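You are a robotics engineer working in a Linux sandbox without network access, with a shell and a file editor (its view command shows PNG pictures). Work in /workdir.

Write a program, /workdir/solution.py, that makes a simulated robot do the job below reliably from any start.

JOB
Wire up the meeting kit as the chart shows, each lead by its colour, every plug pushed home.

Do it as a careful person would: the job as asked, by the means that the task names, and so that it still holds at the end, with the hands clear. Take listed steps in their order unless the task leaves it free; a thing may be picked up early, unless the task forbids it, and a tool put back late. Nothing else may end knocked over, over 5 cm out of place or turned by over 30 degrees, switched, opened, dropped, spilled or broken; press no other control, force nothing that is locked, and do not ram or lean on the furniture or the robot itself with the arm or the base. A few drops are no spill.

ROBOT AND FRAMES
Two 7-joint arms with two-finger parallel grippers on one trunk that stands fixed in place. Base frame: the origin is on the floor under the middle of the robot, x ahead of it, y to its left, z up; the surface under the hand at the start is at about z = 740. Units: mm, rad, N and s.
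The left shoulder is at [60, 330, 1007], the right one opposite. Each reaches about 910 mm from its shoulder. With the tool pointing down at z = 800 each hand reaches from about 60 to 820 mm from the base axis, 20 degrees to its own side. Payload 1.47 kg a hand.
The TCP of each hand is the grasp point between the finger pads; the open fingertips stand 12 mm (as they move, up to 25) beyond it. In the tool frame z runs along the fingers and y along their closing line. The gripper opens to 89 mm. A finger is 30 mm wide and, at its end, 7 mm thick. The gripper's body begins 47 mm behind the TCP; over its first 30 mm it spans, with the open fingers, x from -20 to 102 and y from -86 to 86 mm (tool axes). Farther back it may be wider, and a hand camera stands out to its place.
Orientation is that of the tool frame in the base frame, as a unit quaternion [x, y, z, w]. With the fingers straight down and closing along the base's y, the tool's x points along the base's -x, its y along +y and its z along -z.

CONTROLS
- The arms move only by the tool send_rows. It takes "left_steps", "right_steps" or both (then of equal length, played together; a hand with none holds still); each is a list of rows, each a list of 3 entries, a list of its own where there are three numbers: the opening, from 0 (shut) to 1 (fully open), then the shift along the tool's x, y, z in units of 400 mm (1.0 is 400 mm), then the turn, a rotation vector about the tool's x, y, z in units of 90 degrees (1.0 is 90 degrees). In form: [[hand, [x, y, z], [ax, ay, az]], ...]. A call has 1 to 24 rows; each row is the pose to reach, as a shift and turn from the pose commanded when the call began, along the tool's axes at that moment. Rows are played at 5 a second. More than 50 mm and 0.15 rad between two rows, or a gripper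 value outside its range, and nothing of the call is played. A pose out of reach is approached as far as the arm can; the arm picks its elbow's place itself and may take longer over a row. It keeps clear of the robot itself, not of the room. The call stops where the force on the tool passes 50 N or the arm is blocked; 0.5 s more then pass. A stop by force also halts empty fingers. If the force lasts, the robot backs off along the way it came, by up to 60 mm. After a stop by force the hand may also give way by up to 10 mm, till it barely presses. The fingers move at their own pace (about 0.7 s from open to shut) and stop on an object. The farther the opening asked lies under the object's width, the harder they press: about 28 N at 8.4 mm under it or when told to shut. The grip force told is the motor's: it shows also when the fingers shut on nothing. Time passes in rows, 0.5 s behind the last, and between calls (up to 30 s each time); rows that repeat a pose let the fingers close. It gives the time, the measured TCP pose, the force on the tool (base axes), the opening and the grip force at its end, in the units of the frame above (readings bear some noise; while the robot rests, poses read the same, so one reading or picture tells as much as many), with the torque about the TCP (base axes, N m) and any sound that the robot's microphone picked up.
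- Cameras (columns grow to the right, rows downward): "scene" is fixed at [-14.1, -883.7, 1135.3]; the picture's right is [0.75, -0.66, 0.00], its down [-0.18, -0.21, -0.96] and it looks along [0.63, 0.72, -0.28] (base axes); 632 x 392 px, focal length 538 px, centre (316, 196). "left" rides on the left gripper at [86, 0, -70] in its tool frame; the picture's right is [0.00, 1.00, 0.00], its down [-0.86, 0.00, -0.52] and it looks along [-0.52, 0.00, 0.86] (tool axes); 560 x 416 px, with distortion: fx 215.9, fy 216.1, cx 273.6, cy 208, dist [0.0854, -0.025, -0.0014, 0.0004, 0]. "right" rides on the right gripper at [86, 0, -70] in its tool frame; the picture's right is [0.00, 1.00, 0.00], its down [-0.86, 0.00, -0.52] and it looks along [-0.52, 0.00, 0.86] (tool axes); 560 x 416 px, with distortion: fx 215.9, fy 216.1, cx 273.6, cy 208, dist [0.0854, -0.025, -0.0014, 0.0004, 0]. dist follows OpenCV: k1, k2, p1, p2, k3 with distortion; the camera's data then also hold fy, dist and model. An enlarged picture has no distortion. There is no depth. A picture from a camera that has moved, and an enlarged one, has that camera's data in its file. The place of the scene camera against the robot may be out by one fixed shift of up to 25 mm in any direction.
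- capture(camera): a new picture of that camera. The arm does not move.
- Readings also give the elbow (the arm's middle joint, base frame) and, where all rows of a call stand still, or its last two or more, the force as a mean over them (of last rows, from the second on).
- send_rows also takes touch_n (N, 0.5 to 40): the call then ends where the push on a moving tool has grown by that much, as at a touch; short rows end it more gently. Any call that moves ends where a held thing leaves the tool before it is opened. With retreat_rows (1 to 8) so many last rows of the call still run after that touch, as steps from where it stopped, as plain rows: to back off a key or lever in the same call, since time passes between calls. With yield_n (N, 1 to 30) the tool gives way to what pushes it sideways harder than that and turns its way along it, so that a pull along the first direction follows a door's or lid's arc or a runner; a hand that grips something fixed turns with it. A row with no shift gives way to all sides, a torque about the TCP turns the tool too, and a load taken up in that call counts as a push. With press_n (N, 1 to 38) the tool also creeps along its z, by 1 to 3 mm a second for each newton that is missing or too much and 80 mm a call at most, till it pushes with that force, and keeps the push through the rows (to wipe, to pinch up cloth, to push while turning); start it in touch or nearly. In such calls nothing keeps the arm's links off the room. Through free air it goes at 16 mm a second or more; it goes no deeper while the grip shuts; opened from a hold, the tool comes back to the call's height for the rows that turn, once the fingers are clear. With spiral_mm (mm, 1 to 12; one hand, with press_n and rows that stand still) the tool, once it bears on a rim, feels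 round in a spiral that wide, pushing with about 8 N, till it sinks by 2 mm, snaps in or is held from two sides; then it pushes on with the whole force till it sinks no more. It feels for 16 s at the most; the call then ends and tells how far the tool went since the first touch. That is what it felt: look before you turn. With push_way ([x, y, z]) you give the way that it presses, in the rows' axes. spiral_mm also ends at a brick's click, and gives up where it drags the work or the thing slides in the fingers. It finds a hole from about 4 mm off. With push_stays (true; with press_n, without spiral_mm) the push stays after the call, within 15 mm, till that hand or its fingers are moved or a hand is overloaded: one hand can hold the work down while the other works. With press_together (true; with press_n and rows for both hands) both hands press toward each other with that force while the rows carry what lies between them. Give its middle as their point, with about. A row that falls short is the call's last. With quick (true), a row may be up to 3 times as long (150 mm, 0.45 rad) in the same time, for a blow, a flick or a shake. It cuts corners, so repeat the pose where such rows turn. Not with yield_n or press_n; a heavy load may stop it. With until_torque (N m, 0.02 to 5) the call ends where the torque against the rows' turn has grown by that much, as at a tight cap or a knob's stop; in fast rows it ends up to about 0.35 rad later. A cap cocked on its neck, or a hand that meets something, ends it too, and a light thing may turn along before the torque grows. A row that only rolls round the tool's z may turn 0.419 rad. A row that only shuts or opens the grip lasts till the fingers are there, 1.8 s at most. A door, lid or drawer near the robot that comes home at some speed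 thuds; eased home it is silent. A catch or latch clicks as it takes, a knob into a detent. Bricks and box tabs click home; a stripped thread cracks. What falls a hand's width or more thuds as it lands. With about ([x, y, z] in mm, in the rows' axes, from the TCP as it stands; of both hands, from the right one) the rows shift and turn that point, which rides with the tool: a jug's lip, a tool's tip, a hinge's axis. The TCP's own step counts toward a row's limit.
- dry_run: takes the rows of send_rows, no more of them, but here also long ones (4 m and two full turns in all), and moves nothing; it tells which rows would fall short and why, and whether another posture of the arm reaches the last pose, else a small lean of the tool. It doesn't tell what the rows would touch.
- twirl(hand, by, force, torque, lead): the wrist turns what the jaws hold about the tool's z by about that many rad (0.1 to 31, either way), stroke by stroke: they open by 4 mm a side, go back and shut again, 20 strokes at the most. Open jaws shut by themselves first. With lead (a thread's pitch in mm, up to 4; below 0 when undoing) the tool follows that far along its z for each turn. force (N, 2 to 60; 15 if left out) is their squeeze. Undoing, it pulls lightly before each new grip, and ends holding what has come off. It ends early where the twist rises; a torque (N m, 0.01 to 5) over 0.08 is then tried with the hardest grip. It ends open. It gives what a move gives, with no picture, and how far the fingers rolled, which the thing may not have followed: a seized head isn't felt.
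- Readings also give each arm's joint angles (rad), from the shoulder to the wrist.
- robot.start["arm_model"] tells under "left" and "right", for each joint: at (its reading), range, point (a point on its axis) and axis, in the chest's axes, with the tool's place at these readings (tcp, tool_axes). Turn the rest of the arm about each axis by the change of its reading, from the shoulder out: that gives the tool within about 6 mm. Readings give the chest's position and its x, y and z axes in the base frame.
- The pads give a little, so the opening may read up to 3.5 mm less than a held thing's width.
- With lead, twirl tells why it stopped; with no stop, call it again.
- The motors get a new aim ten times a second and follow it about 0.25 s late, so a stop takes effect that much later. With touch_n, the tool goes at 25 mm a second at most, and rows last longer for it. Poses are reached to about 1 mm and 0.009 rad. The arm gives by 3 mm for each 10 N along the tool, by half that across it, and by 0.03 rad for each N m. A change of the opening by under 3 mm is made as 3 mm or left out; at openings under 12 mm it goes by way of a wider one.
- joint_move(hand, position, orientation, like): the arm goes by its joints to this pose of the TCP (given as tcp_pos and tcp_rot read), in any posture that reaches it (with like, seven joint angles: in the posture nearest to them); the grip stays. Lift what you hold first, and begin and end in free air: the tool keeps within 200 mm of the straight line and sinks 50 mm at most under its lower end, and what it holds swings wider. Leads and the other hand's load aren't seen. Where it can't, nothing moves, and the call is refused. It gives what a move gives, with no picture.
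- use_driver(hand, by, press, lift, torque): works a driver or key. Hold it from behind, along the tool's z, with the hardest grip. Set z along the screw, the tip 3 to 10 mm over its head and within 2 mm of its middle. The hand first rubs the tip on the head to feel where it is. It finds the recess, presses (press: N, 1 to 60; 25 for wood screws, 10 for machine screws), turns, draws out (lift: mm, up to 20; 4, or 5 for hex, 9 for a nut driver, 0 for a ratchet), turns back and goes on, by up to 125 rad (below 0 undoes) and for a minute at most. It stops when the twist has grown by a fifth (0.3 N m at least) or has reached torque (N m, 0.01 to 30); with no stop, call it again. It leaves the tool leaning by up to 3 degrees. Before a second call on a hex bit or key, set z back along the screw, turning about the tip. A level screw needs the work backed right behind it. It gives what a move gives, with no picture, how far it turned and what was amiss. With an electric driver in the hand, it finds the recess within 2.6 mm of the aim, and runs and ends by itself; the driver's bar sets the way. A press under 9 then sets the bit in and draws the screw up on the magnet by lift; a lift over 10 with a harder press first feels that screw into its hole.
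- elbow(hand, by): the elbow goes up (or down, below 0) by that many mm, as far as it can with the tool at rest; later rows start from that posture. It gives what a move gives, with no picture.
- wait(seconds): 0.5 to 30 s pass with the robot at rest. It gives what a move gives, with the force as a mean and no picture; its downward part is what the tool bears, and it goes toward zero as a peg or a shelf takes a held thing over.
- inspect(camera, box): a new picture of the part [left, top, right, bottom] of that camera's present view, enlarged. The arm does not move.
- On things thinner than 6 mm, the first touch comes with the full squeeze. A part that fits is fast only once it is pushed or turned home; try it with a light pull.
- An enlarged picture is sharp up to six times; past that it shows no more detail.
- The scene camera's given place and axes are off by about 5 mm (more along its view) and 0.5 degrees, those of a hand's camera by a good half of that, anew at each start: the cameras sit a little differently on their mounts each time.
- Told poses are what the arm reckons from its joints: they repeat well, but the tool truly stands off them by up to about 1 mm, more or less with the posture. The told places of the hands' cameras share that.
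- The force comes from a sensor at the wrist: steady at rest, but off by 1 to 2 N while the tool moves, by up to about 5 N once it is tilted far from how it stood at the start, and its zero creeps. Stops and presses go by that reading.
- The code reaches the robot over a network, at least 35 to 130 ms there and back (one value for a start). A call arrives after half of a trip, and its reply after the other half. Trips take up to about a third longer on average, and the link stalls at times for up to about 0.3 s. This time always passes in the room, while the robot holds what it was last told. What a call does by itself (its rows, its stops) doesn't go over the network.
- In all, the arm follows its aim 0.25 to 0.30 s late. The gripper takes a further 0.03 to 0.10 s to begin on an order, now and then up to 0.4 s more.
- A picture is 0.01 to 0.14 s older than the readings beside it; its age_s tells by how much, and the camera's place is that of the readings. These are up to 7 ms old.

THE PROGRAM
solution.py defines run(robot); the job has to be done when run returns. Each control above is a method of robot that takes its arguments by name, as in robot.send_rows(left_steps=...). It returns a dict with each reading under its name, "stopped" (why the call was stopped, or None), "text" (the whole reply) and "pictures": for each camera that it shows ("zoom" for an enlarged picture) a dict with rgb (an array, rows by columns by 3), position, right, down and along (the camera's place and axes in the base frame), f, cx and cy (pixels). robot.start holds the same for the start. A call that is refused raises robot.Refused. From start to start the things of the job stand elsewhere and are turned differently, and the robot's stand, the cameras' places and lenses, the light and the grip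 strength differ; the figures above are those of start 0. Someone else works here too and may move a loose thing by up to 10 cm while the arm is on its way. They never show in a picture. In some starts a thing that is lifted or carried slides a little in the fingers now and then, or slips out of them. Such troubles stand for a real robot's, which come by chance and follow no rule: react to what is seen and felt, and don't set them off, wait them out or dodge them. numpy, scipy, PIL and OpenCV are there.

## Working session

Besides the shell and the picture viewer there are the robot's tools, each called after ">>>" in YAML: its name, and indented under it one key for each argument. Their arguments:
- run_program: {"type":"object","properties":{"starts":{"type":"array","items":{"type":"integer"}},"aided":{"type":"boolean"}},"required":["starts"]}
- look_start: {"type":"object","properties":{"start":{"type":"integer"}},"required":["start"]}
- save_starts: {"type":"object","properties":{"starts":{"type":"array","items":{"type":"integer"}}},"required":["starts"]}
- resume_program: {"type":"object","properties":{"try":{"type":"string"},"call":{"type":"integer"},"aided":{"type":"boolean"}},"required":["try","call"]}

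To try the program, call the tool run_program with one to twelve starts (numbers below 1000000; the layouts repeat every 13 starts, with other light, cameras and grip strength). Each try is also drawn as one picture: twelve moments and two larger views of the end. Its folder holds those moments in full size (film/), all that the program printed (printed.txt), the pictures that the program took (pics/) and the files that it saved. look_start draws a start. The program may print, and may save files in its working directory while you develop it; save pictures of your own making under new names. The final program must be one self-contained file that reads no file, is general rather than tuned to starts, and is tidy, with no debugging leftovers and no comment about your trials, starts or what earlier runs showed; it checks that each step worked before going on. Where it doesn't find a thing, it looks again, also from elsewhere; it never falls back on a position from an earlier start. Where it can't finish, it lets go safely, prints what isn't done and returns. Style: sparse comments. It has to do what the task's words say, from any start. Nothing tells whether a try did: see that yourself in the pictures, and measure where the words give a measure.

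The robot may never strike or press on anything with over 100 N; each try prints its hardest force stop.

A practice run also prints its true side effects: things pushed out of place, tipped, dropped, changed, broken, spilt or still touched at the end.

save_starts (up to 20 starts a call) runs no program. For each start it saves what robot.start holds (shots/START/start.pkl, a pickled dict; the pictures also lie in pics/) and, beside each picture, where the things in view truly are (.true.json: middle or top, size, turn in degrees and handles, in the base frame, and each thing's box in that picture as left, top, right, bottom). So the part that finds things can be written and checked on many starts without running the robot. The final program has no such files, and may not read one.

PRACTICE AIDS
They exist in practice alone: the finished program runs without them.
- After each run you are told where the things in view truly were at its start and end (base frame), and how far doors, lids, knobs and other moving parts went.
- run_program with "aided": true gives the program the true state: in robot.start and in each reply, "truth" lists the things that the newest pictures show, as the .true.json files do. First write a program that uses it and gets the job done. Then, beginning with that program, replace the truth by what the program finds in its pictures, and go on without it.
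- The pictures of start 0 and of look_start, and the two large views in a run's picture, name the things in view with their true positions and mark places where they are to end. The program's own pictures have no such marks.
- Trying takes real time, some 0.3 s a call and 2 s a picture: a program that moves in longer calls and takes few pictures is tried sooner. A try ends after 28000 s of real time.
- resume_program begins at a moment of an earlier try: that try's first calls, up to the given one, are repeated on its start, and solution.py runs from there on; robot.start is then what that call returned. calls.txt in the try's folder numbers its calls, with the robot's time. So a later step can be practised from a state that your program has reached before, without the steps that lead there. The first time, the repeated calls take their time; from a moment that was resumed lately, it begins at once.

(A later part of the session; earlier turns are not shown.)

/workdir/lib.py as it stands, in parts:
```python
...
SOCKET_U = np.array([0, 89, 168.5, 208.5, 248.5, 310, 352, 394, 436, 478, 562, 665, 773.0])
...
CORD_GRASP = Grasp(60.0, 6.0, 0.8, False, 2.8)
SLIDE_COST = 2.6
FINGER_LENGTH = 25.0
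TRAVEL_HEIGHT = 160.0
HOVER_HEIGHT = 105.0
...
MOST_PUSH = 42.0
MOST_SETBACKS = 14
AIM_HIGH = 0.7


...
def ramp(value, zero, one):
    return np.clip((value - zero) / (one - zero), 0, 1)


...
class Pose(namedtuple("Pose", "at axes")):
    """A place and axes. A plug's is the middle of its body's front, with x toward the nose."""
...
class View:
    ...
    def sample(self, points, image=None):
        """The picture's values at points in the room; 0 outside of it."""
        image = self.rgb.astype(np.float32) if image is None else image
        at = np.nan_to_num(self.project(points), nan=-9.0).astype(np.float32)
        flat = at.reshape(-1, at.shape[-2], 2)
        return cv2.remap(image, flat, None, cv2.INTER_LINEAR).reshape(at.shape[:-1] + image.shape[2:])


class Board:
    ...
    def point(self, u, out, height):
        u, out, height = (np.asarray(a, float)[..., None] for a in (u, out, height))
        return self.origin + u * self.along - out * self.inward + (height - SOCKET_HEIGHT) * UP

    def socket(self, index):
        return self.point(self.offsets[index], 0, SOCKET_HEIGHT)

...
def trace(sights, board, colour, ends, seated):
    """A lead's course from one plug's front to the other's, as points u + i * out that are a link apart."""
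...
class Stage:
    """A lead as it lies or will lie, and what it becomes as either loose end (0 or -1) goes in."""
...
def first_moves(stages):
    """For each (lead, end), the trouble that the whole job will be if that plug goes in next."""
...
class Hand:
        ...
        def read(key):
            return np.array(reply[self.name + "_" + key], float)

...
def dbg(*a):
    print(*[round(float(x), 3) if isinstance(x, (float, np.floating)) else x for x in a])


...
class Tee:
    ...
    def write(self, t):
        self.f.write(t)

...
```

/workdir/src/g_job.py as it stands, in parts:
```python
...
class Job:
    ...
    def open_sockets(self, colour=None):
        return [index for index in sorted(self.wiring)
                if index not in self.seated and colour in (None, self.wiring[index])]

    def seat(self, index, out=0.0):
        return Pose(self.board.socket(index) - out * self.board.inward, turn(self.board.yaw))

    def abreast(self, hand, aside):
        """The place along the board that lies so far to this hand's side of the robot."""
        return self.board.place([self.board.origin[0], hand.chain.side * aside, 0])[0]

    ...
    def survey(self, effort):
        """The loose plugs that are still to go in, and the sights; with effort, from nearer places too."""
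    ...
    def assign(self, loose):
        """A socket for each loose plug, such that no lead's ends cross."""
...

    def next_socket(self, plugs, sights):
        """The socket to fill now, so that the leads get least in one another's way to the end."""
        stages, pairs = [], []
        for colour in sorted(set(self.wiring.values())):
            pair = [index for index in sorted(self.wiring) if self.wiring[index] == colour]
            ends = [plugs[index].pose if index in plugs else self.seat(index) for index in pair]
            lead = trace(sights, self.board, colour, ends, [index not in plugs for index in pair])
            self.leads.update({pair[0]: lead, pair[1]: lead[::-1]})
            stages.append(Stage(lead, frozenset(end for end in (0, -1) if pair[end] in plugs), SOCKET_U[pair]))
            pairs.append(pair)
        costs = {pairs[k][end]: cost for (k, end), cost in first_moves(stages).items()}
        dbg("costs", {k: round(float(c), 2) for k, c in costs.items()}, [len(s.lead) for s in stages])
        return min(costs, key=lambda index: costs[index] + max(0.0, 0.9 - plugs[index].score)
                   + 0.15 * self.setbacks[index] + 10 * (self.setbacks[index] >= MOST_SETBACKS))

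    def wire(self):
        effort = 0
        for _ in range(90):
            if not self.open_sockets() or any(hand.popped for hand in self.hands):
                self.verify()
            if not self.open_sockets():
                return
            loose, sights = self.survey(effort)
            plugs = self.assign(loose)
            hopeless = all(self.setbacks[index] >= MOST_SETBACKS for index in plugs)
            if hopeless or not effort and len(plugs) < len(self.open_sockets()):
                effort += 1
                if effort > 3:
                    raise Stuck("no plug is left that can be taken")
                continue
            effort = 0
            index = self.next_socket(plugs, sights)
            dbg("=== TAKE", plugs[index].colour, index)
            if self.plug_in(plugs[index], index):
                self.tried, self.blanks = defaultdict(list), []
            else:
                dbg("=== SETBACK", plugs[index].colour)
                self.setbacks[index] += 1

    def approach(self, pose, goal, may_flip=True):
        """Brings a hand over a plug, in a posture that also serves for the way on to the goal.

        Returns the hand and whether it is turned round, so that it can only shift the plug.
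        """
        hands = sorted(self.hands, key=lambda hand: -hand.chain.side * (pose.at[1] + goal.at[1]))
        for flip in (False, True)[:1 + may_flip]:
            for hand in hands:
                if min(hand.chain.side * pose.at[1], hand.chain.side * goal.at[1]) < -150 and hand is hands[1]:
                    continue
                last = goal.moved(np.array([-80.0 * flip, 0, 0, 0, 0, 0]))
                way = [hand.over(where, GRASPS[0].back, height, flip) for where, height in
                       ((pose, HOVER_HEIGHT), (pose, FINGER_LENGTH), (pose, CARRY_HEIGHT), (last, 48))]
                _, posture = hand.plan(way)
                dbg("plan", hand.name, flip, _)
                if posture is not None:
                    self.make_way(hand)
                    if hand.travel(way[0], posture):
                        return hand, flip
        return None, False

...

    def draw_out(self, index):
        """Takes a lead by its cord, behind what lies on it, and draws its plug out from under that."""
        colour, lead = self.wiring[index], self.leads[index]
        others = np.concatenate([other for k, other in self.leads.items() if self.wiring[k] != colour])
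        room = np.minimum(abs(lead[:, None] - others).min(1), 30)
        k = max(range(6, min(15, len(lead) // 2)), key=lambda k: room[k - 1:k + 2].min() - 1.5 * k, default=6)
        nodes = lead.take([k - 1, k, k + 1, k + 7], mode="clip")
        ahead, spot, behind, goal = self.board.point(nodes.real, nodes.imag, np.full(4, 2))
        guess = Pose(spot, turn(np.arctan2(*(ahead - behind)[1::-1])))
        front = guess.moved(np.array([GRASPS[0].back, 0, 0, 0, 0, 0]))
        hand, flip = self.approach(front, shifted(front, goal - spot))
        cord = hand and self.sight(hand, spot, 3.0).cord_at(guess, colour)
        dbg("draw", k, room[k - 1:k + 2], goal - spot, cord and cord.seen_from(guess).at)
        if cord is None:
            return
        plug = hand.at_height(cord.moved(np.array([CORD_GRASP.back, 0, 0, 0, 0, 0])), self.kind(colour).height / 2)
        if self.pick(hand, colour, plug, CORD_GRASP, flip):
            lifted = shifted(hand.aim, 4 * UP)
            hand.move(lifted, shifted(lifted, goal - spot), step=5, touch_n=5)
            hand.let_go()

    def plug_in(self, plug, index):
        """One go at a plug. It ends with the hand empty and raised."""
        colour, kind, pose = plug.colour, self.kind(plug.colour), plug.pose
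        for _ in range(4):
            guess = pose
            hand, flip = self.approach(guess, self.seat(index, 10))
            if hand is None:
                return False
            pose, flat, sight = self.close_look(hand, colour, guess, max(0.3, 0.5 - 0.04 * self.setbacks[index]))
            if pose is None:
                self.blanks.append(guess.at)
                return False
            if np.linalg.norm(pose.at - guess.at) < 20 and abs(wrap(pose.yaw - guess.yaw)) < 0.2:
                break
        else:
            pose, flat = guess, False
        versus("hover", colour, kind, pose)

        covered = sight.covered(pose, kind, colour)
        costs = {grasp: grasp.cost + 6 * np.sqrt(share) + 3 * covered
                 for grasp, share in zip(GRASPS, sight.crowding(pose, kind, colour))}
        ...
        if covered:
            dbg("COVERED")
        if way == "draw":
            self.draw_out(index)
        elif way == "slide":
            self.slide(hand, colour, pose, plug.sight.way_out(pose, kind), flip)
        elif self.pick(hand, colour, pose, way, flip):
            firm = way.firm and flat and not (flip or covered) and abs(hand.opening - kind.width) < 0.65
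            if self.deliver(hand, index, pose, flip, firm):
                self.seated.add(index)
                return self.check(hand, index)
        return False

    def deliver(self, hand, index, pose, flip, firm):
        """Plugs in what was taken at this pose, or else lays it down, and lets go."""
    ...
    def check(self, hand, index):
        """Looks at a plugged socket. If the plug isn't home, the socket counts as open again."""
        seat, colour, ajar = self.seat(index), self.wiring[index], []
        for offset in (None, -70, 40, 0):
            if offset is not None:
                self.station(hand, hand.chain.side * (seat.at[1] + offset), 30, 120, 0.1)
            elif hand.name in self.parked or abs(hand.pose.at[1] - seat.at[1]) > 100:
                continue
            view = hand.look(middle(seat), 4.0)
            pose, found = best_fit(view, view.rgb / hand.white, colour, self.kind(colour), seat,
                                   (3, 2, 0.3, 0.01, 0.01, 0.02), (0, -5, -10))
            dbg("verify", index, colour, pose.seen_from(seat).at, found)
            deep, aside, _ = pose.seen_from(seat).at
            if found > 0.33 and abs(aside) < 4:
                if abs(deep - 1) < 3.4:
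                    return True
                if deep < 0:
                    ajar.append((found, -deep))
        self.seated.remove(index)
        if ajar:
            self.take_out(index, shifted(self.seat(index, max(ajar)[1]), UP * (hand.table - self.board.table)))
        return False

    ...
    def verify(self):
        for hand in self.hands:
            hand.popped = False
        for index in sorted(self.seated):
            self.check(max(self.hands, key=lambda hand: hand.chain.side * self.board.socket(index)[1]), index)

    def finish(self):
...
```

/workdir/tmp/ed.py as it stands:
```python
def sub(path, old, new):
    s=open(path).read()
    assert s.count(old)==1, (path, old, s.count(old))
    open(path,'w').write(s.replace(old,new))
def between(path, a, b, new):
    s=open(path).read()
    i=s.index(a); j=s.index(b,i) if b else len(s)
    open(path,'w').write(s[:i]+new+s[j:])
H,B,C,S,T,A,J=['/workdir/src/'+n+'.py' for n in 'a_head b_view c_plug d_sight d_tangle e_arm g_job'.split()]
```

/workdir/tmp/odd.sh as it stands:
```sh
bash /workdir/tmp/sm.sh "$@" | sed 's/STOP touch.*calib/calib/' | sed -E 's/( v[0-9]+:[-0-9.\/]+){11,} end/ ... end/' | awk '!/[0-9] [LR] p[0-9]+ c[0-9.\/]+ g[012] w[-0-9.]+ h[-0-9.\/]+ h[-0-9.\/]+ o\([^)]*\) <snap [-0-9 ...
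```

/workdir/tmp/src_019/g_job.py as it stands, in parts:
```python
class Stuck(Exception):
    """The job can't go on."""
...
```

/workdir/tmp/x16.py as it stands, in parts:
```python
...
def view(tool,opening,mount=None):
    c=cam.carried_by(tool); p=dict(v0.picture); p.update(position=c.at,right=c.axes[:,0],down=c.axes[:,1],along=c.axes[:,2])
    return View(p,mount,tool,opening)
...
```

View /workdir/tmp/x1.png

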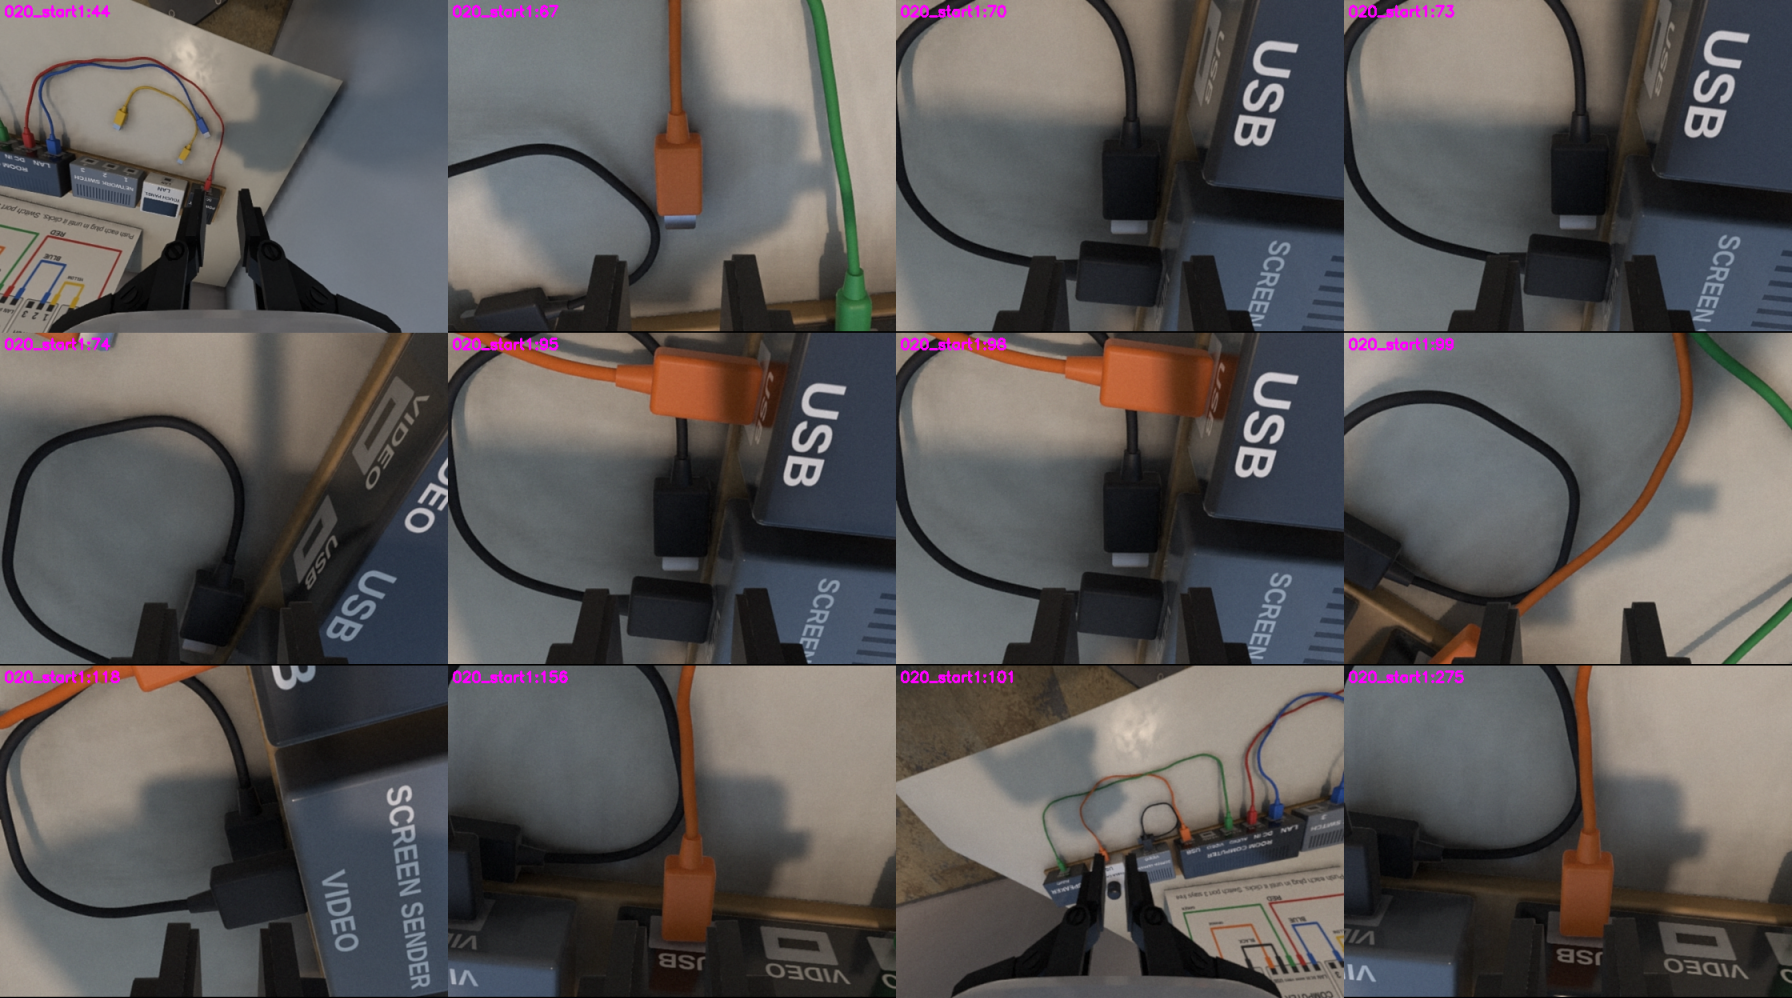

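View /workdir/tmp/x.png

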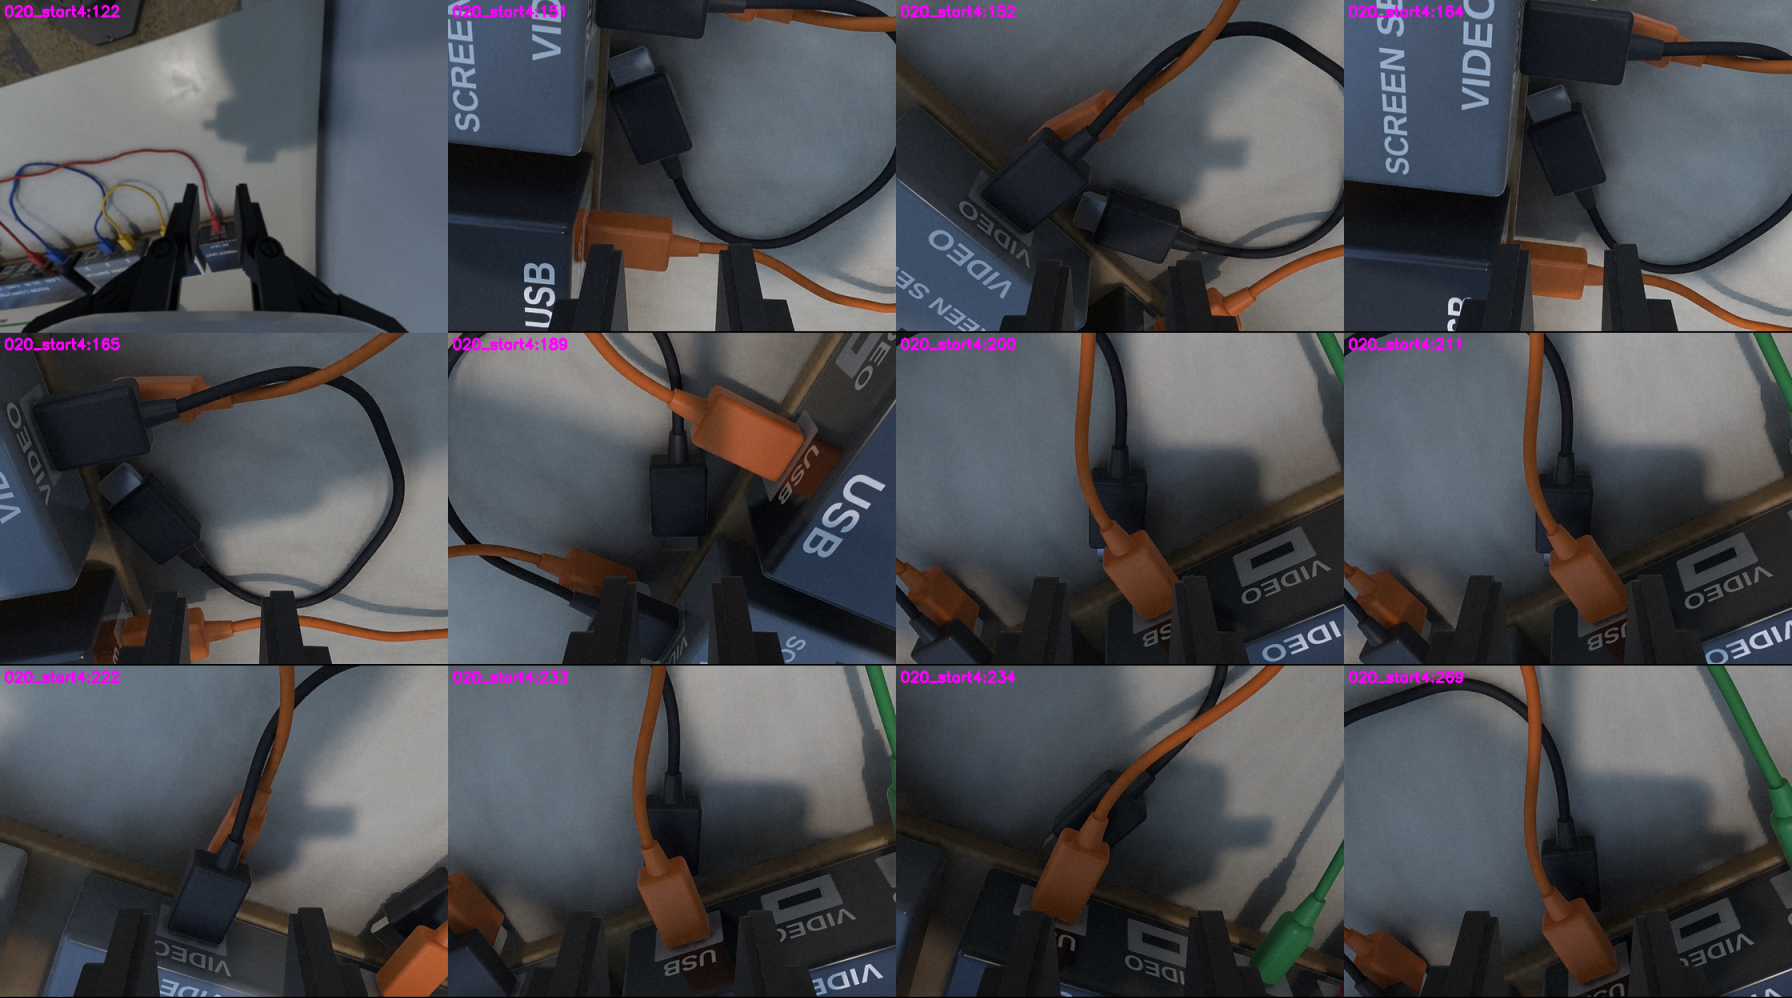

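```bash
cd /workdir; cat tmp/mkresume.py; cat tmp/vw.py; cat tmp/top.py; ls tmp/z_*; grep -n "survey\|=== " runs/020_start4/log.txt | sed -n 20,70p | cut -c1-230
```

```text
# usage: mkresume.py RUN "seated list" body.py  -> builds solution.py that restores the job's state and runs body(job, robot)
import sys,re,pickle,base64,zlib,glob,os,numpy as np,subprocess
run,seated,body=sys.argv[1:4]
n=int(re.search(r'start(\d+)',run).group(1))
st=pickle.load(open('/workdir/shots/%d/start.pkl'%n,'rb'))
def plain(x):
    if isinstance(x,dict): return {k:plain(v) for k,v in x.items() if k not in('rgb','truth')}
    if isinstance(x,np.ndarray): return x.tolist()
    return x
st=plain(dict(st))
log=open('/workdir/runs/%s/log.txt'%run).read()
tables={h:float(re.findall(r'table %s ([\d.]+)'%h,log)[-1]) for h in('left','right')}
x=[float(a) for a in re.findall(r'^calib .*\[(.*?)\]$',log,re.M)[-1].split()]
wiring=eval([w for w in re.findall(r'^chart (.*)',log,re.M) if len(w)>5][-1])
white={}
for f in sorted(glob.glob('/workdir/runs/%s/v*.pkl'%run))[:30]:
    d=pickle.load(open(f,'rb'))
    if d['white'] is not None: white[d['hand']]=list(map(float,d['white']))
src='''

def restore(robot):
    st = %r
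    for p in st["pictures"].values():
        p["rgb"] = np.zeros((416, 560, 3), np.uint8)
    class R:
        start = st
        def __getattr__(self, k): return getattr(robot, k)
    job = Job(R())
    sys.stdout = Tee()
    tables, x, white = %r, np.array(%r), %r
    job.board = Board([x[0], x[1], np.mean(list(tables.values())) + SOCKET_HEIGHT], x[2] / 1000, SOCKET_U + x[15:])
    job.wiring, job.seated = %r, set(%s)
    now = robot.wait(seconds=0.5)
    for k, hand in enumerate(job.hands):
        hand.mount = x[3 + 6 * k:9 + 6 * k] / [1, 1, 1, 1000, 1000, 1000]
        hand.table, hand.white = tables[hand.name], np.array(white[hand.name])
        hand.note(now)
        hand.aim, hand.grip = hand.pose, hand.opening
    return job


def run(robot):
    job = restore(robot)
    try:
        body(job, robot)
    except Exception:
        import traceback
        print(traceback.format_exc())
    sys.stdout = sys.stdout.old

''' % (st,tables,x,white,wiring,seated)
open('/workdir/tmp/z_res.py','w').write(src+open(body).read())
subprocess.run(['bash','/workdir/build.sh','tmp/z_res.py'])
import sys,pickle,glob; sys.path.insert(0,'/workdir')
from lib import *
def lv(run,n,mount='saved'):
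    d=pickle.load(open('/workdir/runs/%s/v%03d.pkl'%(run,n),'rb'))
    v=View(d['picture'],d['mount'] if isinstance(mount,str) else mount,Pose(*d['tool']),d['opening']); v.hand=d['hand']; v.white=d['white']; v.mount=d['mount']
    return v
def sheet(ims,path,cols=3,scale=1.0):
    h=max(i.shape[0] for i in ims); w=max(i.shape[1] for i in ims)
    rows=(len(ims)+cols-1)//cols
    S=np.zeros((rows*h,cols*w,3),np.uint8)
    for k,i in enumerate(ims):
        if i.ndim==2: i=np.dstack([i]*3)
        S[k//cols*h:k//cols*h+i.shape[0],k%cols*w:k%cols*w+i.shape[1]]=np.clip(i,0,255)
    if scale!=1: S=cv2.resize(S,None,fx=scale,fy=scale,interpolation=cv2.INTER_AREA if scale<1 else cv2.INTER_CUBIC)
    cv2.imwrite(path,S[...,::-1])
import re
def lboard(run):
    log=open('/workdir/runs/%s/log.txt'%run).read()
    x=np.array([float(a) for a in re.findall(r'^calib .*\[(.*?)\]$',log,re.M)[-1].split()])
    t=np.mean([float(re.findall(r'table %s ([\d.]+)'%h,log)[-1]) for h in('left','right')])
    return Board([x[0],x[1],t+28],x[2]/1000,SOCKET_U+x[15:])
def pics_before(run,word):
    out=[]
    for l in open('/workdir/runs/%s/log.txt'%run):
        w=l.split()
        if w and w[0]=='pic': pic=int(w[1])
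        if w and w[0]==word: out.append((pic,l.strip()))
    return out
from vw import *
def steps(run):
    """list of (left pic, right pic, seated set before, survey list, taken (colour,index), success)"""
    out=[]; seated=set(); pics=[]
    L=open('/workdir/runs/%s/log.txt'%run).read().splitlines()
    cur=None
    for l in L:
        w=l.split()
        if not w: continue
        if w[0]=='pic': pics.append(int(w[1]))
        if w[0]=='survey' and w[1]=='0':
            if cur and cur['take'] and cur['ok']: seated=seated|{cur['take'][1]}
            cur=dict(pics=pics[-2:],seated=set(seated),loose=eval(l.split(' ',2)[2]),take=None,ok=True); out.append(cur)
        if l.startswith('=== TAKE'): cur['take']=(w[2],int(w[3]))
        if l.startswith('=== SETBACK'): cur['ok']=False
    return out
def mosaic(run,st,board,res=1.0):
    u,out=np.meshgrid(np.arange(-140,960,res),np.arange(-10,300,res))
    P=board.point(u,out,3); ims=[]; d=[]
    for n in st['pics']:
        v=lv(run,n); s=v.sample(P,np.dstack([v.rgb/v.white*200,v.clear()]).astype(np.float32))
        ims.append(s[...,:3]); d.append(np.linalg.norm(P-v.origin,axis=-1)+1e4*(s[...,3]<0.9))
    return np.where((d[0]<d[1])[...,None],ims[0],ims[1]).clip(0,255).astype(np.uint8)
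if __name__=='__main__':
    run=sys.argv[1]; b=lboard(run); ims=[]
    for st in steps(run)[:int(sys.argv[2]) if len(sys.argv)>2 else 14]:
        im=mosaic(run,st,b,1.25); cv2.putText(im,str(st['take'])+str(st['ok']),(5,235),0,0.6,(255,0,255),2); ims.append(im)
    sheet(ims,'x.png',2)
tmp/z_res.py
tmp/z_s.py
tmp/z_stress.py
tmp/z_tol.py
471:survey 1 [('black', [484.0, 30.0], 1.7, 0.77), ('blue', [277.0, 95.0], -0.13, 1.16), ('blue', [27.0, 47.0], -0.13, 1.11), ('green', [443.0, 49.0], -0.13, 1.13), ('orange', [559.0, 17.0], 0.52, 0.8)]
473:=== TAKE blue 3
514:survey 0 [('blue', [277.0, 97.0], 0.0, 1.15), ('green', [443.0, 49.0], -0.13, 1.15)]
530:survey 1 [('black', [484.0, 26.0], 1.57, 0.77), ('blue', [277.0, 95.0], 0.0, 1.15), ('green', [443.0, 51.0], -0.13, 1.15), ('orange', [563.0, 16.0], 0.39, 0.79)]
532:=== TAKE blue 5
574:survey 0 [('green', [443.0, 47.0], -0.13, 1.14)]
590:survey 1 [('black', [530.0, 12.0], -1.05, 0.78), ('green', [443.0, 47.0], -0.13, 1.15), ('orange', [563.0, 16.0], 0.39, 0.78)]
593:=== TAKE orange 11
598:=== SETBACK orange
603:survey 0 [('green', [443.0, 49.0], -0.13, 1.15)]
619:survey 1 [('black', [484.0, 32.0], 1.7, 0.76), ('green', [443.0, 49.0], -0.13, 1.14)]
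621:=== TAKE green 7
662:survey 0 []
678:survey 1 [('black', [484.0, 30.0], 1.7, 0.79), ('orange', [559.0, 17.0], 0.52, 0.82)]
680:=== TAKE black 8
699:=== SETBACK black
704:survey 0 []
720:survey 1 [('black', [530.0, 12.0], -1.05, 0.82), ('orange', [561.0, 18.0], 0.39, 0.82)]
722:=== TAKE black 8
744:=== SETBACK black
749:survey 0 []
765:survey 1 [('black', [513.0, 17.0], -0.92, 0.86), ('orange', [559.0, 16.0], 0.39, 0.82)]
767:=== TAKE orange 11
772:=== SETBACK orange
777:survey 0 []
793:survey 1 [('black', [511.0, 19.0], -0.92, 0.81)]
795:=== TAKE black 8
821:=== SETBACK black
826:survey 0 [('black', [496.0, 27.0], -0.79, 0.86)]
842:survey 1 [('black', [482.0, 23.0], -0.52, 1.02)]
844:=== TAKE black 8
857:=== SETBACK black
862:survey 0 [('black', [492.0, 24.0], -0.65, 0.85)]
878:survey 1 [('black', [480.0, 25.0], -0.52, 1.03)]
880:=== TAKE black 8
900:=== SETBACK black
905:survey 0 []
921:survey 1 [('black', [477.0, 18.0], -0.39, 0.98), ('orange', [557.0, 18.0], 0.39, 0.69)]
923:=== TAKE orange 11
929:=== SETBACK orange
934:survey 0 []
950:survey 1 [('black', [477.0, 18.0], -0.39, 0.98)]
952:=== TAKE black 8
966:=== SETBACK black
971:survey 0 []
987:survey 1 [('black', [480.0, 19.0], -0.52, 0.99)]
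989:=== TAKE black 8
1003:=== SETBACK black
1008:survey 0 []
1024:survey 1 [('black', [477.0, 18.0], -0.39, 1.0)]
1026:=== TAKE black 8
```

```bash
cd /workdir; grep -n "survey\|=== " runs/020_start1/log.txt | sed -n 36,80p | cut -c1-200; grep -n " 51[3-7]\.[0-9] s\| 66[0-5]\.[0-9] s\| 71[3-6]\.[0-9] s" runs/020_start1/calls.txt;  grep -n " 75[0-9]\.[0-9] s\| 76[0-9]\.[0-9] s\| 12[3-5][0-9]\.[0-9] s" runs/020_start4/calls.txt; for r in 7 37 10; do bash tmp/odd.sh 020_start$r | cut -c1-200; done
```

```text
649:=== TAKE black 8
661:=== SETBACK black
666:survey 0 [('black', [546.0, 14.0], -1.44, 0.87)]
668:=== TAKE black 8
691:=== SETBACK black
696:survey 0 []
712:survey 1 []
729:survey 2 [('black', [565.0, 26.0], -1.83, 0.73)]
731:=== TAKE black 8
737:=== SETBACK black
742:survey 0 []
758:survey 1 []
775:survey 2 [('black', [851.0, -42.0], 1.83, 0.71)]
777:=== TAKE black 8
782:=== SETBACK black
787:survey 0 []
803:survey 1 []
820:survey 2 [('black', [483.0, 13.0], 0.13, 0.71)]
822:=== TAKE black 8
829:=== SETBACK black
834:survey 0 []
850:survey 1 []
867:survey 2 [('black', [-50.0, -38.0], -1.7, 0.63)]
869:=== TAKE black 8
876:=== SETBACK black
881:survey 0 []
897:survey 1 []
914:survey 2 []
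931:survey 3 [('black', [497.0, 92.0], -2.88, 0.58)]
933:=== TAKE black 8
938:=== SETBACK black
943:survey 0 []
959:survey 1 []
976:survey 2 [('black', [477.0, 30.0], 1.96, 0.59)]
978:=== TAKE black 8
983:=== SETBACK black
988:survey 0 []
1004:survey 1 []
1021:survey 2 []
1038:survey 3 [('black', [845.0, -24.0], 1.83, 0.56)]
1040:=== TAKE black 8
1045:=== SETBACK black
1050:survey 0 []
1066:survey 1 []
1083:survey 2 []
329:329 514.0 s send_rows
330:330 515.3 s send_rows
331:331 516.7 s joint_move
332:332 516.8 s capture
333:333 516.9 s capture
434:434 660.1 s send_rows
435:435 661.3 s send_rows
436:436 661.4 s inspect
437:437 662.8 s send_rows
438:438 664.2 s joint_move
439:439 664.3 s capture
440:440 664.4 s capture
468:468 714.5 s joint_move
469:469 714.6 s capture
470:470 714.7 s capture
471:471 714.8 s capture
472:472 715.0 s capture
410:410 751.5 s send_rows
411:411 753.2 s send_rows
412:412 754.5 s send_rows
413:413 755.8 s send_rows
414:414 757.1 s send_rows
415:415 758.4 s send_rows
416:416 759.6 s send_rows
417:417 761.0 s send_rows
418:418 762.2 s send_rows
419:419 763.5 s send_rows
420:420 764.6 s send_rows
421:421 765.9 s send_rows
422:422 766.1 s inspect
423:423 767.5 s send_rows
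655:655 1230.5 s send_rows
656:656 1235.2 s send_rows
657:657 1236.7 s send_rows
658:658 1238.3 s send_rows
659:659 1239.8 s send_rows
660:660 1240.8 s send_rows
661:661 1241.9 s send_rows
662:662 1243.4 s send_rows
663:663 1244.8 s send_rows
664:664 1246.4 s joint_move
665:665 1246.5 s capture
666:666 1246.8 s capture
667:667 1247.1 s capture
668:668 1247.3 s capture
669:669 1249.0 s joint_move
670:670 1249.2 s capture
671:671 1251.4 s joint_move
672:672 1251.6 s capture
673:673 1258.8 s joint_move
674:674 1259.0 s capture
## 020_start7
 board [700. 306. 768.] 0.0 0.81 calib 40 0.131 chartOK RANDOM
 176.9 blue 5 L p22 c1.14/1.0 g4 w0.2 set down 15.2 SETBACK RANDOM
 242.7 blue 5 L p31 c1.20/0.94 g7 w0.2 set down 15.2 SETBACK RANDOM
 315.1 orange 9 R p40 c1.25/0.89 gslide STOP SETBACK RANDOM
 371.1 black 8 R p49 c1.1/0.90 g1 STOP w-0.2 h-0.22/0.34 h-0.3/0.31 o(0.61,-0.07,0.95) <snap -9.2> v8:-0.18/0.71
 457.2 green 7 R p61 c1.21/0.98 g0 STOP w0.0 h-0.06/0.84 h-0.38/0.76 o(0.66,-0.23,0.92) <snap -11.3> v7:0.36/1.0
 586.5 yellow 2 L p79 c1.18/0.9 g5 w-0.2 set down 14.8 SETBACK
 615.6 orange 9 R p82 c1.21/0.84 g5 w0.2 set down 17.2 SETBACK
 638.8 blue 5 L p85 c1.14/0.91 g3 STOP SETBACK
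 654.4 orange 9 R p88 c1.18/0.90 g3 w-0.2 set down 16.8 STOP SNAG SETBACK
 679.8 orange 9 R p91 c1.23/0.92 gslide STOP SETBACK
 697.8 blue 5 L p94 c1.14/0.92 gslide STOP SETBACK
 716.4 orange 9 R p97 c1.18/0.91 gdraw R draw 8 [20.18 26.71 16.9 ] [-57.89 -28.12   0.  ] [0. 0. 0.] w-13.8 SETBACK
 740.5 blue 5 L p101 c1.23/0.88 g1 STOP w-0.2 h-1.24/0.73 h-1./0.73 o(0.03,-0.24,0.93) <snap -22.3> v5:-0.46/0.98
 788.2 yellow 2 L p107 c1.19/0.34 L p108 c1.16/0.49 gslide STOP SETBACK
 811.0 yellow 2 L p111 c1.23/0.47 g3 w0.2 set down 15.2 SETBACK
 835.5 yellow 2 L p114 c1.25/0.96 g5 w0.2 set down 15.2 SETBACK
 860.0 yellow 2 L p117 c1.23/0.50 g5 w0.2 set down 15.2 SETBACK
 885.8 orange 9 R p120 c1.25/0.89 g0 STOP w0.2 h1.45/0.96 STOP SNAG STOP SETBACK
 907.1 yellow 2 L p124 c1.17/0.56 g7 w-0.2 set down 14.8 SETBACK
 930.7 orange 9 R p127 c1.20/0.86 gdraw COVERED R draw 12 [30. 30. 30.] [ -4.98 -63.12   0.  ] [0. 1. 0.] w-13.8 SETBACK
 966.3 yellow 2 L p131 c1.22/0.53 g3 w0.6 set down 15.6 SETBACK
 990.1 orange 9 R p134 c1.23/0.94 gslide STOP SETBACK
1008.3 yellow 2 L p137 c1.16/0.70 gslide STOP SETBACK
1027.2 orange 9 R p140 c1.23/0.94 gdraw R draw 9 [28.67 30.   30.  ] [-33.19 -54.64   0.  ] [0. 1. 0.] STOP w-13.8 SETBACK
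1056.8 yellow 2 L p144 c1.19/0.76 g0 STOP w0.6 h-0.92/0.90 h-0.01/0.84 o(-0.05,-0.13,0.93) SPIRAL STOP set down 14.8 SETBACK
1133.4 orange 9 R p149 c1.14/0.87 g5 w0.2 set down 17.2 SETBACK
1159.4 yellow 2 L p152 c1.16/0.87 g0 STOP w-0.2 h-0.59/0.74 h-0.2/0.55 o(-0.21,-0.25,0.92) <snap -26.2> v2:-0.5/0.98
1203.2 orange 9 R p158 c1.18/0.93 g0 w0.2 h-0.08/0.73 h-0.11/0.73 o(0.75,-0.1,0.95) <snap -12.3> ... end 1279.2
## 020_start37
 board [596. 302. 768.] 0.0 0.758 calib 41 0.149 chartOK RANDOM
 219.7 yellow 2 L p28 c1.24/0.95 g0 w0.1 h-0.63/0.8 h-0.48/0.63 o(0.06,-0.39,0.93) <snap -10.1> v2:0.06/0.99 survey1
 290.0 black 8 R p42 c1.17/0.80 g0 w-0.2 h-0.42/0.23 h-0.15/0.24 o(0.46,-0.52,0.94) <snap -13.> v8:-0.53/0.58 survey1
 366.8 black 10 R p56 c1.25/0.84 g0 w0.2 h-0.04/0.27 h-0.34/0.28 o(0.4,-0.61,0.95) <snap -10.9> v10:0.72/0.75 survey1 RANDOM
 439.6 yellow 1 L p70 c1.24/1.0 g0 w-0.3 h-0.38/0.68 h-0.29/0.78 o(0.27,-0.1,0.92) <snap -14.7> v1:0.26/0.98 survey1 RANDOM
 529.1 blue 5 L p84 c1.12/1.0 g4 w-0.3 set down 14.7 SETBACK survey1 RANDOM
 831.7 blue 5 R p125 c0.83/0.88 gdraw COVERED R draw 6 [30. 30. 30.] [-59.48  14.87   0.  ] [0. 0. 0.] w-11.9 SETBACK
 858.6 blue 5 R p129 c1.15/1.0 g0 w-0.3 h-0.16/0.73 h-0.35/0.73 o(0.73,-0.22,0.94) <snap -10.4> ... end 946.6
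## 020_start10
 board [696. 304. 768.] 0.0 0.747 calib 38 0.123 chartOK survey1 RANDOM
 154.2 yellow 1 L p24 c1.25/0.95 g0 w-0.1 h0.21/0.69 h-0.09/0.73 o(0.14,-0.5,0.93) <snap -8.4> v1:-1.2/0.99 survey1 RANDOM
 237.4 orange 11 R p38 c1.25/0.89 g0 w-0.2 h-0.41/0.75 h-0.56/0.77 o(-1.07,-0.77,0.96) <snap -14.5> v11:-0.06/1.0 survey1
 311.4 yellow 2 L p52 c1.25/0.93 g0 w0.2 h0.17/0.8 h0.03/0.76 o(0.16,-0.13,0.93) <snap -11.3> v2:-0.06/1.0 survey1 RANDOM
 529.8 green 7 R p84 c1.17/0.85 g4 w-0.1 set down 11.9 SETBACK RANDOM
 702.2 orange 9 R p111 c1.23/0.83 g5 w-0.2 set down 16.8 SETBACK
 768.7 orange 9 R p120 c1.17/0.87 g0 w-0.2 h-0.25/0.65 h0.2/0.78 o(0.07,-0.51,0.95) <snap -16.1> ... end 844.8
```

```bash
cd /workdir/tmp; cp -r ../src src_020; cat > e23.py <<'E'
from ed import *
between(J, "    def next_socket(self", "    def approach(self", '''    def pairs(self):
        return {colour: [index for index in sorted(self.wiring) if self.wiring[index] == colour]
                for colour in sorted(set(self.wiring.values()))}

    def follow_leads(self, plugs, sights):
        """Traces each lead between its plugs; one that isn't seen is taken to be at its socket."""
        for colour, pair in self.pairs().items():
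            ends = [plugs[index].pose if index in plugs else self.seat(index) for index in pair]
            lead = trace(sights, self.board, colour, ends, [index not in plugs for index in pair])
            self.leads.update({pair[0]: lead, pair[1]: lead[::-1]})

    def next_socket(self, plugs):
        """The socket to fill now, so that the leads get least in one another's way to the end."""
        pairs = list(self.pairs().values())
        stages = [Stage(self.leads[pair[0]], frozenset(end for end in (0, -1) if pair[end] in plugs), SOCKET_U[pair])
                  for pair in pairs]
        costs = {pairs[k][end]: cost for (k, end), cost in first_moves(stages).items()}
        dbg("costs", {k: round(float(c), 2) for k, c in costs.items()}, [len(s.lead) for s in stages])
        return min(costs, key=lambda index: costs[index] + max(0.0, 0.9 - plugs[index].score)
                   + 0.15 * self.setbacks[index] + 10 * (self.setbacks[index] >= MOST_SETBACKS))

    def wire(self):
        effort = 0
        for _ in range(MOST_ROUNDS):
            if not self.open_sockets() or any(hand.popped for hand in self.hands):
                self.verify()
            if not self.open_sockets():
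                return
            hopeful = [index for index in self.open_sockets() if self.setbacks[index] < MOST_SETBACKS]
            if not hopeful:
                break
            loose, sights = self.survey(effort)
            plugs = self.assign(loose)
            hidden = [index for index in hopeful if index not in plugs]
            if hidden and not effort:
                effort = 1
                continue
            self.follow_leads(plugs, sights)
            if hidden == hopeful:
                index, effort = min(hidden, key=lambda index: self.setbacks[index]), effort % 3 + 1
                dbg("=== TAKE", self.wiring[index], index)
                home = self.uncover(index)
            else:
                index, effort = self.next_socket(plugs), 0
                dbg("=== TAKE", self.wiring[index], index)
                home = self.plug_in(plugs[index], index)
            if home:
                self.tried, self.blanks = defaultdict(list), []
            else:
                dbg("=== SETBACK", self.wiring[index])
                self.setbacks[index] += 1
        raise Stuck("no plug is left that can be taken")

''')
sub(H, "MOST_SETBACKS = 14\n", "MOST_SETBACKS = 14\nMOST_ROUNDS = 100\n")
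between(J, "    def draw_out(self", "        guess = Pose(spot,", '''    def uncover(self, index):
        """Looks for a missing plug in its socket, else draws it into the open; True if it is home."""
        dbg("UNCOVER")
        if self.check(self.hand_for(index), index):
            return True
        self.draw_out(index)
        return False

    def draw_out(self, index):
        """Takes a lead by its cord where there is room, and draws its plug from under things and off the board."""
        colour, lead = self.wiring[index], self.leads[index]
        course = self.board.point(lead.real, lead.imag, 2)
        seen = np.max([sight.view.sample(course, cv2.dilate(sight.maps[colour], np.ones((3, 3))))
                       for sight in self.sights.values()], axis=0)
        others = np.concatenate([other for k, other in self.leads.items() if self.wiring[k] != colour])
        room = np.minimum(abs(lead[:, None] - others).min(1), np.minimum(lead.imag - 25, 30)) - 60 * (seen < 0.3)
        k = max(range(6, len(lead) - 12), key=lambda k: room[k - 1:k + 2].min() - 1.5 * k, default=None)
        if k is None:
            return
        onward = lead[k + 7] - lead[k]
        way = np.exp(1j * np.angle(onward + 100j * ramp(lead[:5].imag.min(), 60, 30)))
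        (ahead, spot, behind), shift = course[k - 1:k + 2], 60 * (way.real * self.board.along - way.imag * self.board.inward)
''')
sub(J, "        (ahead, spot, behind), shift = course[k - 1:k + 2], 60 * (way.real * self.board.along - way.imag * self.board.inward)\n",
"""        shift = DRAW_LENGTH * (way.real * self.board.along - way.imag * self.board.inward)
        ahead, spot, behind = course[k - 1:k + 2]
""")
sub(H, "SLIDE_COST = 2.6\n", "SLIDE_COST = 2.6\nDRAW_LENGTH = 62.0\n")
s=open(J).read().replace("goal - spot", "shift"); open(J,'w').write(s)
sub(J, '''                self.blanks.append(guess.at)
                return False
''', '''                self.blanks.append(guess.at)
                return self.setbacks[index] > 0 and self.uncover(index)
''')
sub(J, '''            if self.deliver(hand, index, pose, flip, firm):
                self.seated.add(index)
                return self.check(hand, index)
''', '''            return self.deliver(hand, index, pose, flip, firm) and self.check(hand, index)
''')
sub(J, '''        """Looks at a plugged socket. If the plug isn't home, the socket counts as open again."""''',
'''        """Looks whether a socket's plug is home, and notes that; one that sticks in it part way is taken out."""''')
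sub(J, '''                if abs(deep - 1) < 3.4:
                    return True
''', '''                if abs(deep - 1) < 3.4:
                    self.seated.add(index)
                    return True
''')
sub(J, "self.seated.remove(index)", "self.seated.discard(index)")
sub(J, '''            self.check(max(self.hands, key=lambda hand: hand.chain.side * self.board.socket(index)[1]), index)
''', '''            self.check(self.hand_for(index), index)
''')
sub(J, '''    def abreast(self''', '''    def hand_for(self, index):
        return max(self.hands, key=lambda hand: hand.chain.side * self.board.socket(index)[1])

    def abreast(self''')
Z='/workdir/tmp/z_stress.py'
s=open(Z).read().replace("(plugs, sights)", "(plugs)"); open(Z,'w').write(s)
E
python3 e23.py; cd ..; python3 final.py; sed -n '/def uncover/,/def plug_in/p' src/g_job.py; grep -h "^verify" runs/01[789]*/log.txt runs/020*/log.txt | tr -d '[]' | awk '{print $3, int($NF*10)/10}' | sort | uniq -c | awk '$3<0.6'
```

```text
unused def run
1546 lines
    def uncover(self, index):
        """Looks for a missing plug in its socket, else draws it into the open; True if it is home."""
        dbg("UNCOVER")
        if self.check(self.hand_for(index), index):
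            return True
        self.draw_out(index)
        return False

    def draw_out(self, index):
        """Takes a lead by its cord where there is room, and draws its plug from under things and off the board."""
        colour, lead = self.wiring[index], self.leads[index]
        course = self.board.point(lead.real, lead.imag, 2)
        seen = np.max([sight.view.sample(course, cv2.dilate(sight.maps[colour], np.ones((3, 3))))
                       for sight in self.sights.values()], axis=0)
        others = np.concatenate([other for k, other in self.leads.items() if self.wiring[k] != colour])
        room = np.minimum(abs(lead[:, None] - others).min(1), np.minimum(lead.imag - 25, 30)) - 60 * (seen < 0.3)
        k = max(range(6, len(lead) - 12), key=lambda k: room[k - 1:k + 2].min() - 1.5 * k, default=None)
        if k is None:
            return
        onward = lead[k + 7] - lead[k]
        way = np.exp(1j * np.angle(onward + 100j * ramp(lead[:5].imag.min(), 60, 30)))
        shift = DRAW_LENGTH * (way.real * self.board.along - way.imag * self.board.inward)
        ahead, spot, behind = course[k - 1:k + 2]
        guess = Pose(spot, turn(np.arctan2(*(ahead - behind)[1::-1])))
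        front = guess.moved(np.array([GRASPS[0].back, 0, 0, 0, 0, 0]))
        hand, flip = self.approach(front, shifted(front, shift))
        cord = hand and self.sight(hand, spot, 3.0).cord_at(guess, colour)
        dbg("draw", k, room[k - 1:k + 2], shift, cord and cord.seen_from(guess).at)
        if cord is None:
            return
        plug = hand.at_height(cord.moved(np.array([CORD_GRASP.back, 0, 0, 0, 0, 0])), self.kind(colour).height / 2)
        if self.pick(hand, colour, plug, CORD_GRASP, flip):
            lifted = shifted(hand.aim, 4 * UP)
            hand.move(lifted, shifted(lifted, shift), step=5, touch_n=5)
            hand.let_go()

    def plug_in(self, plug, index):
     10 black 0.4
     35 black 0.5
      1 red 0.2
      2 red 0.3
```

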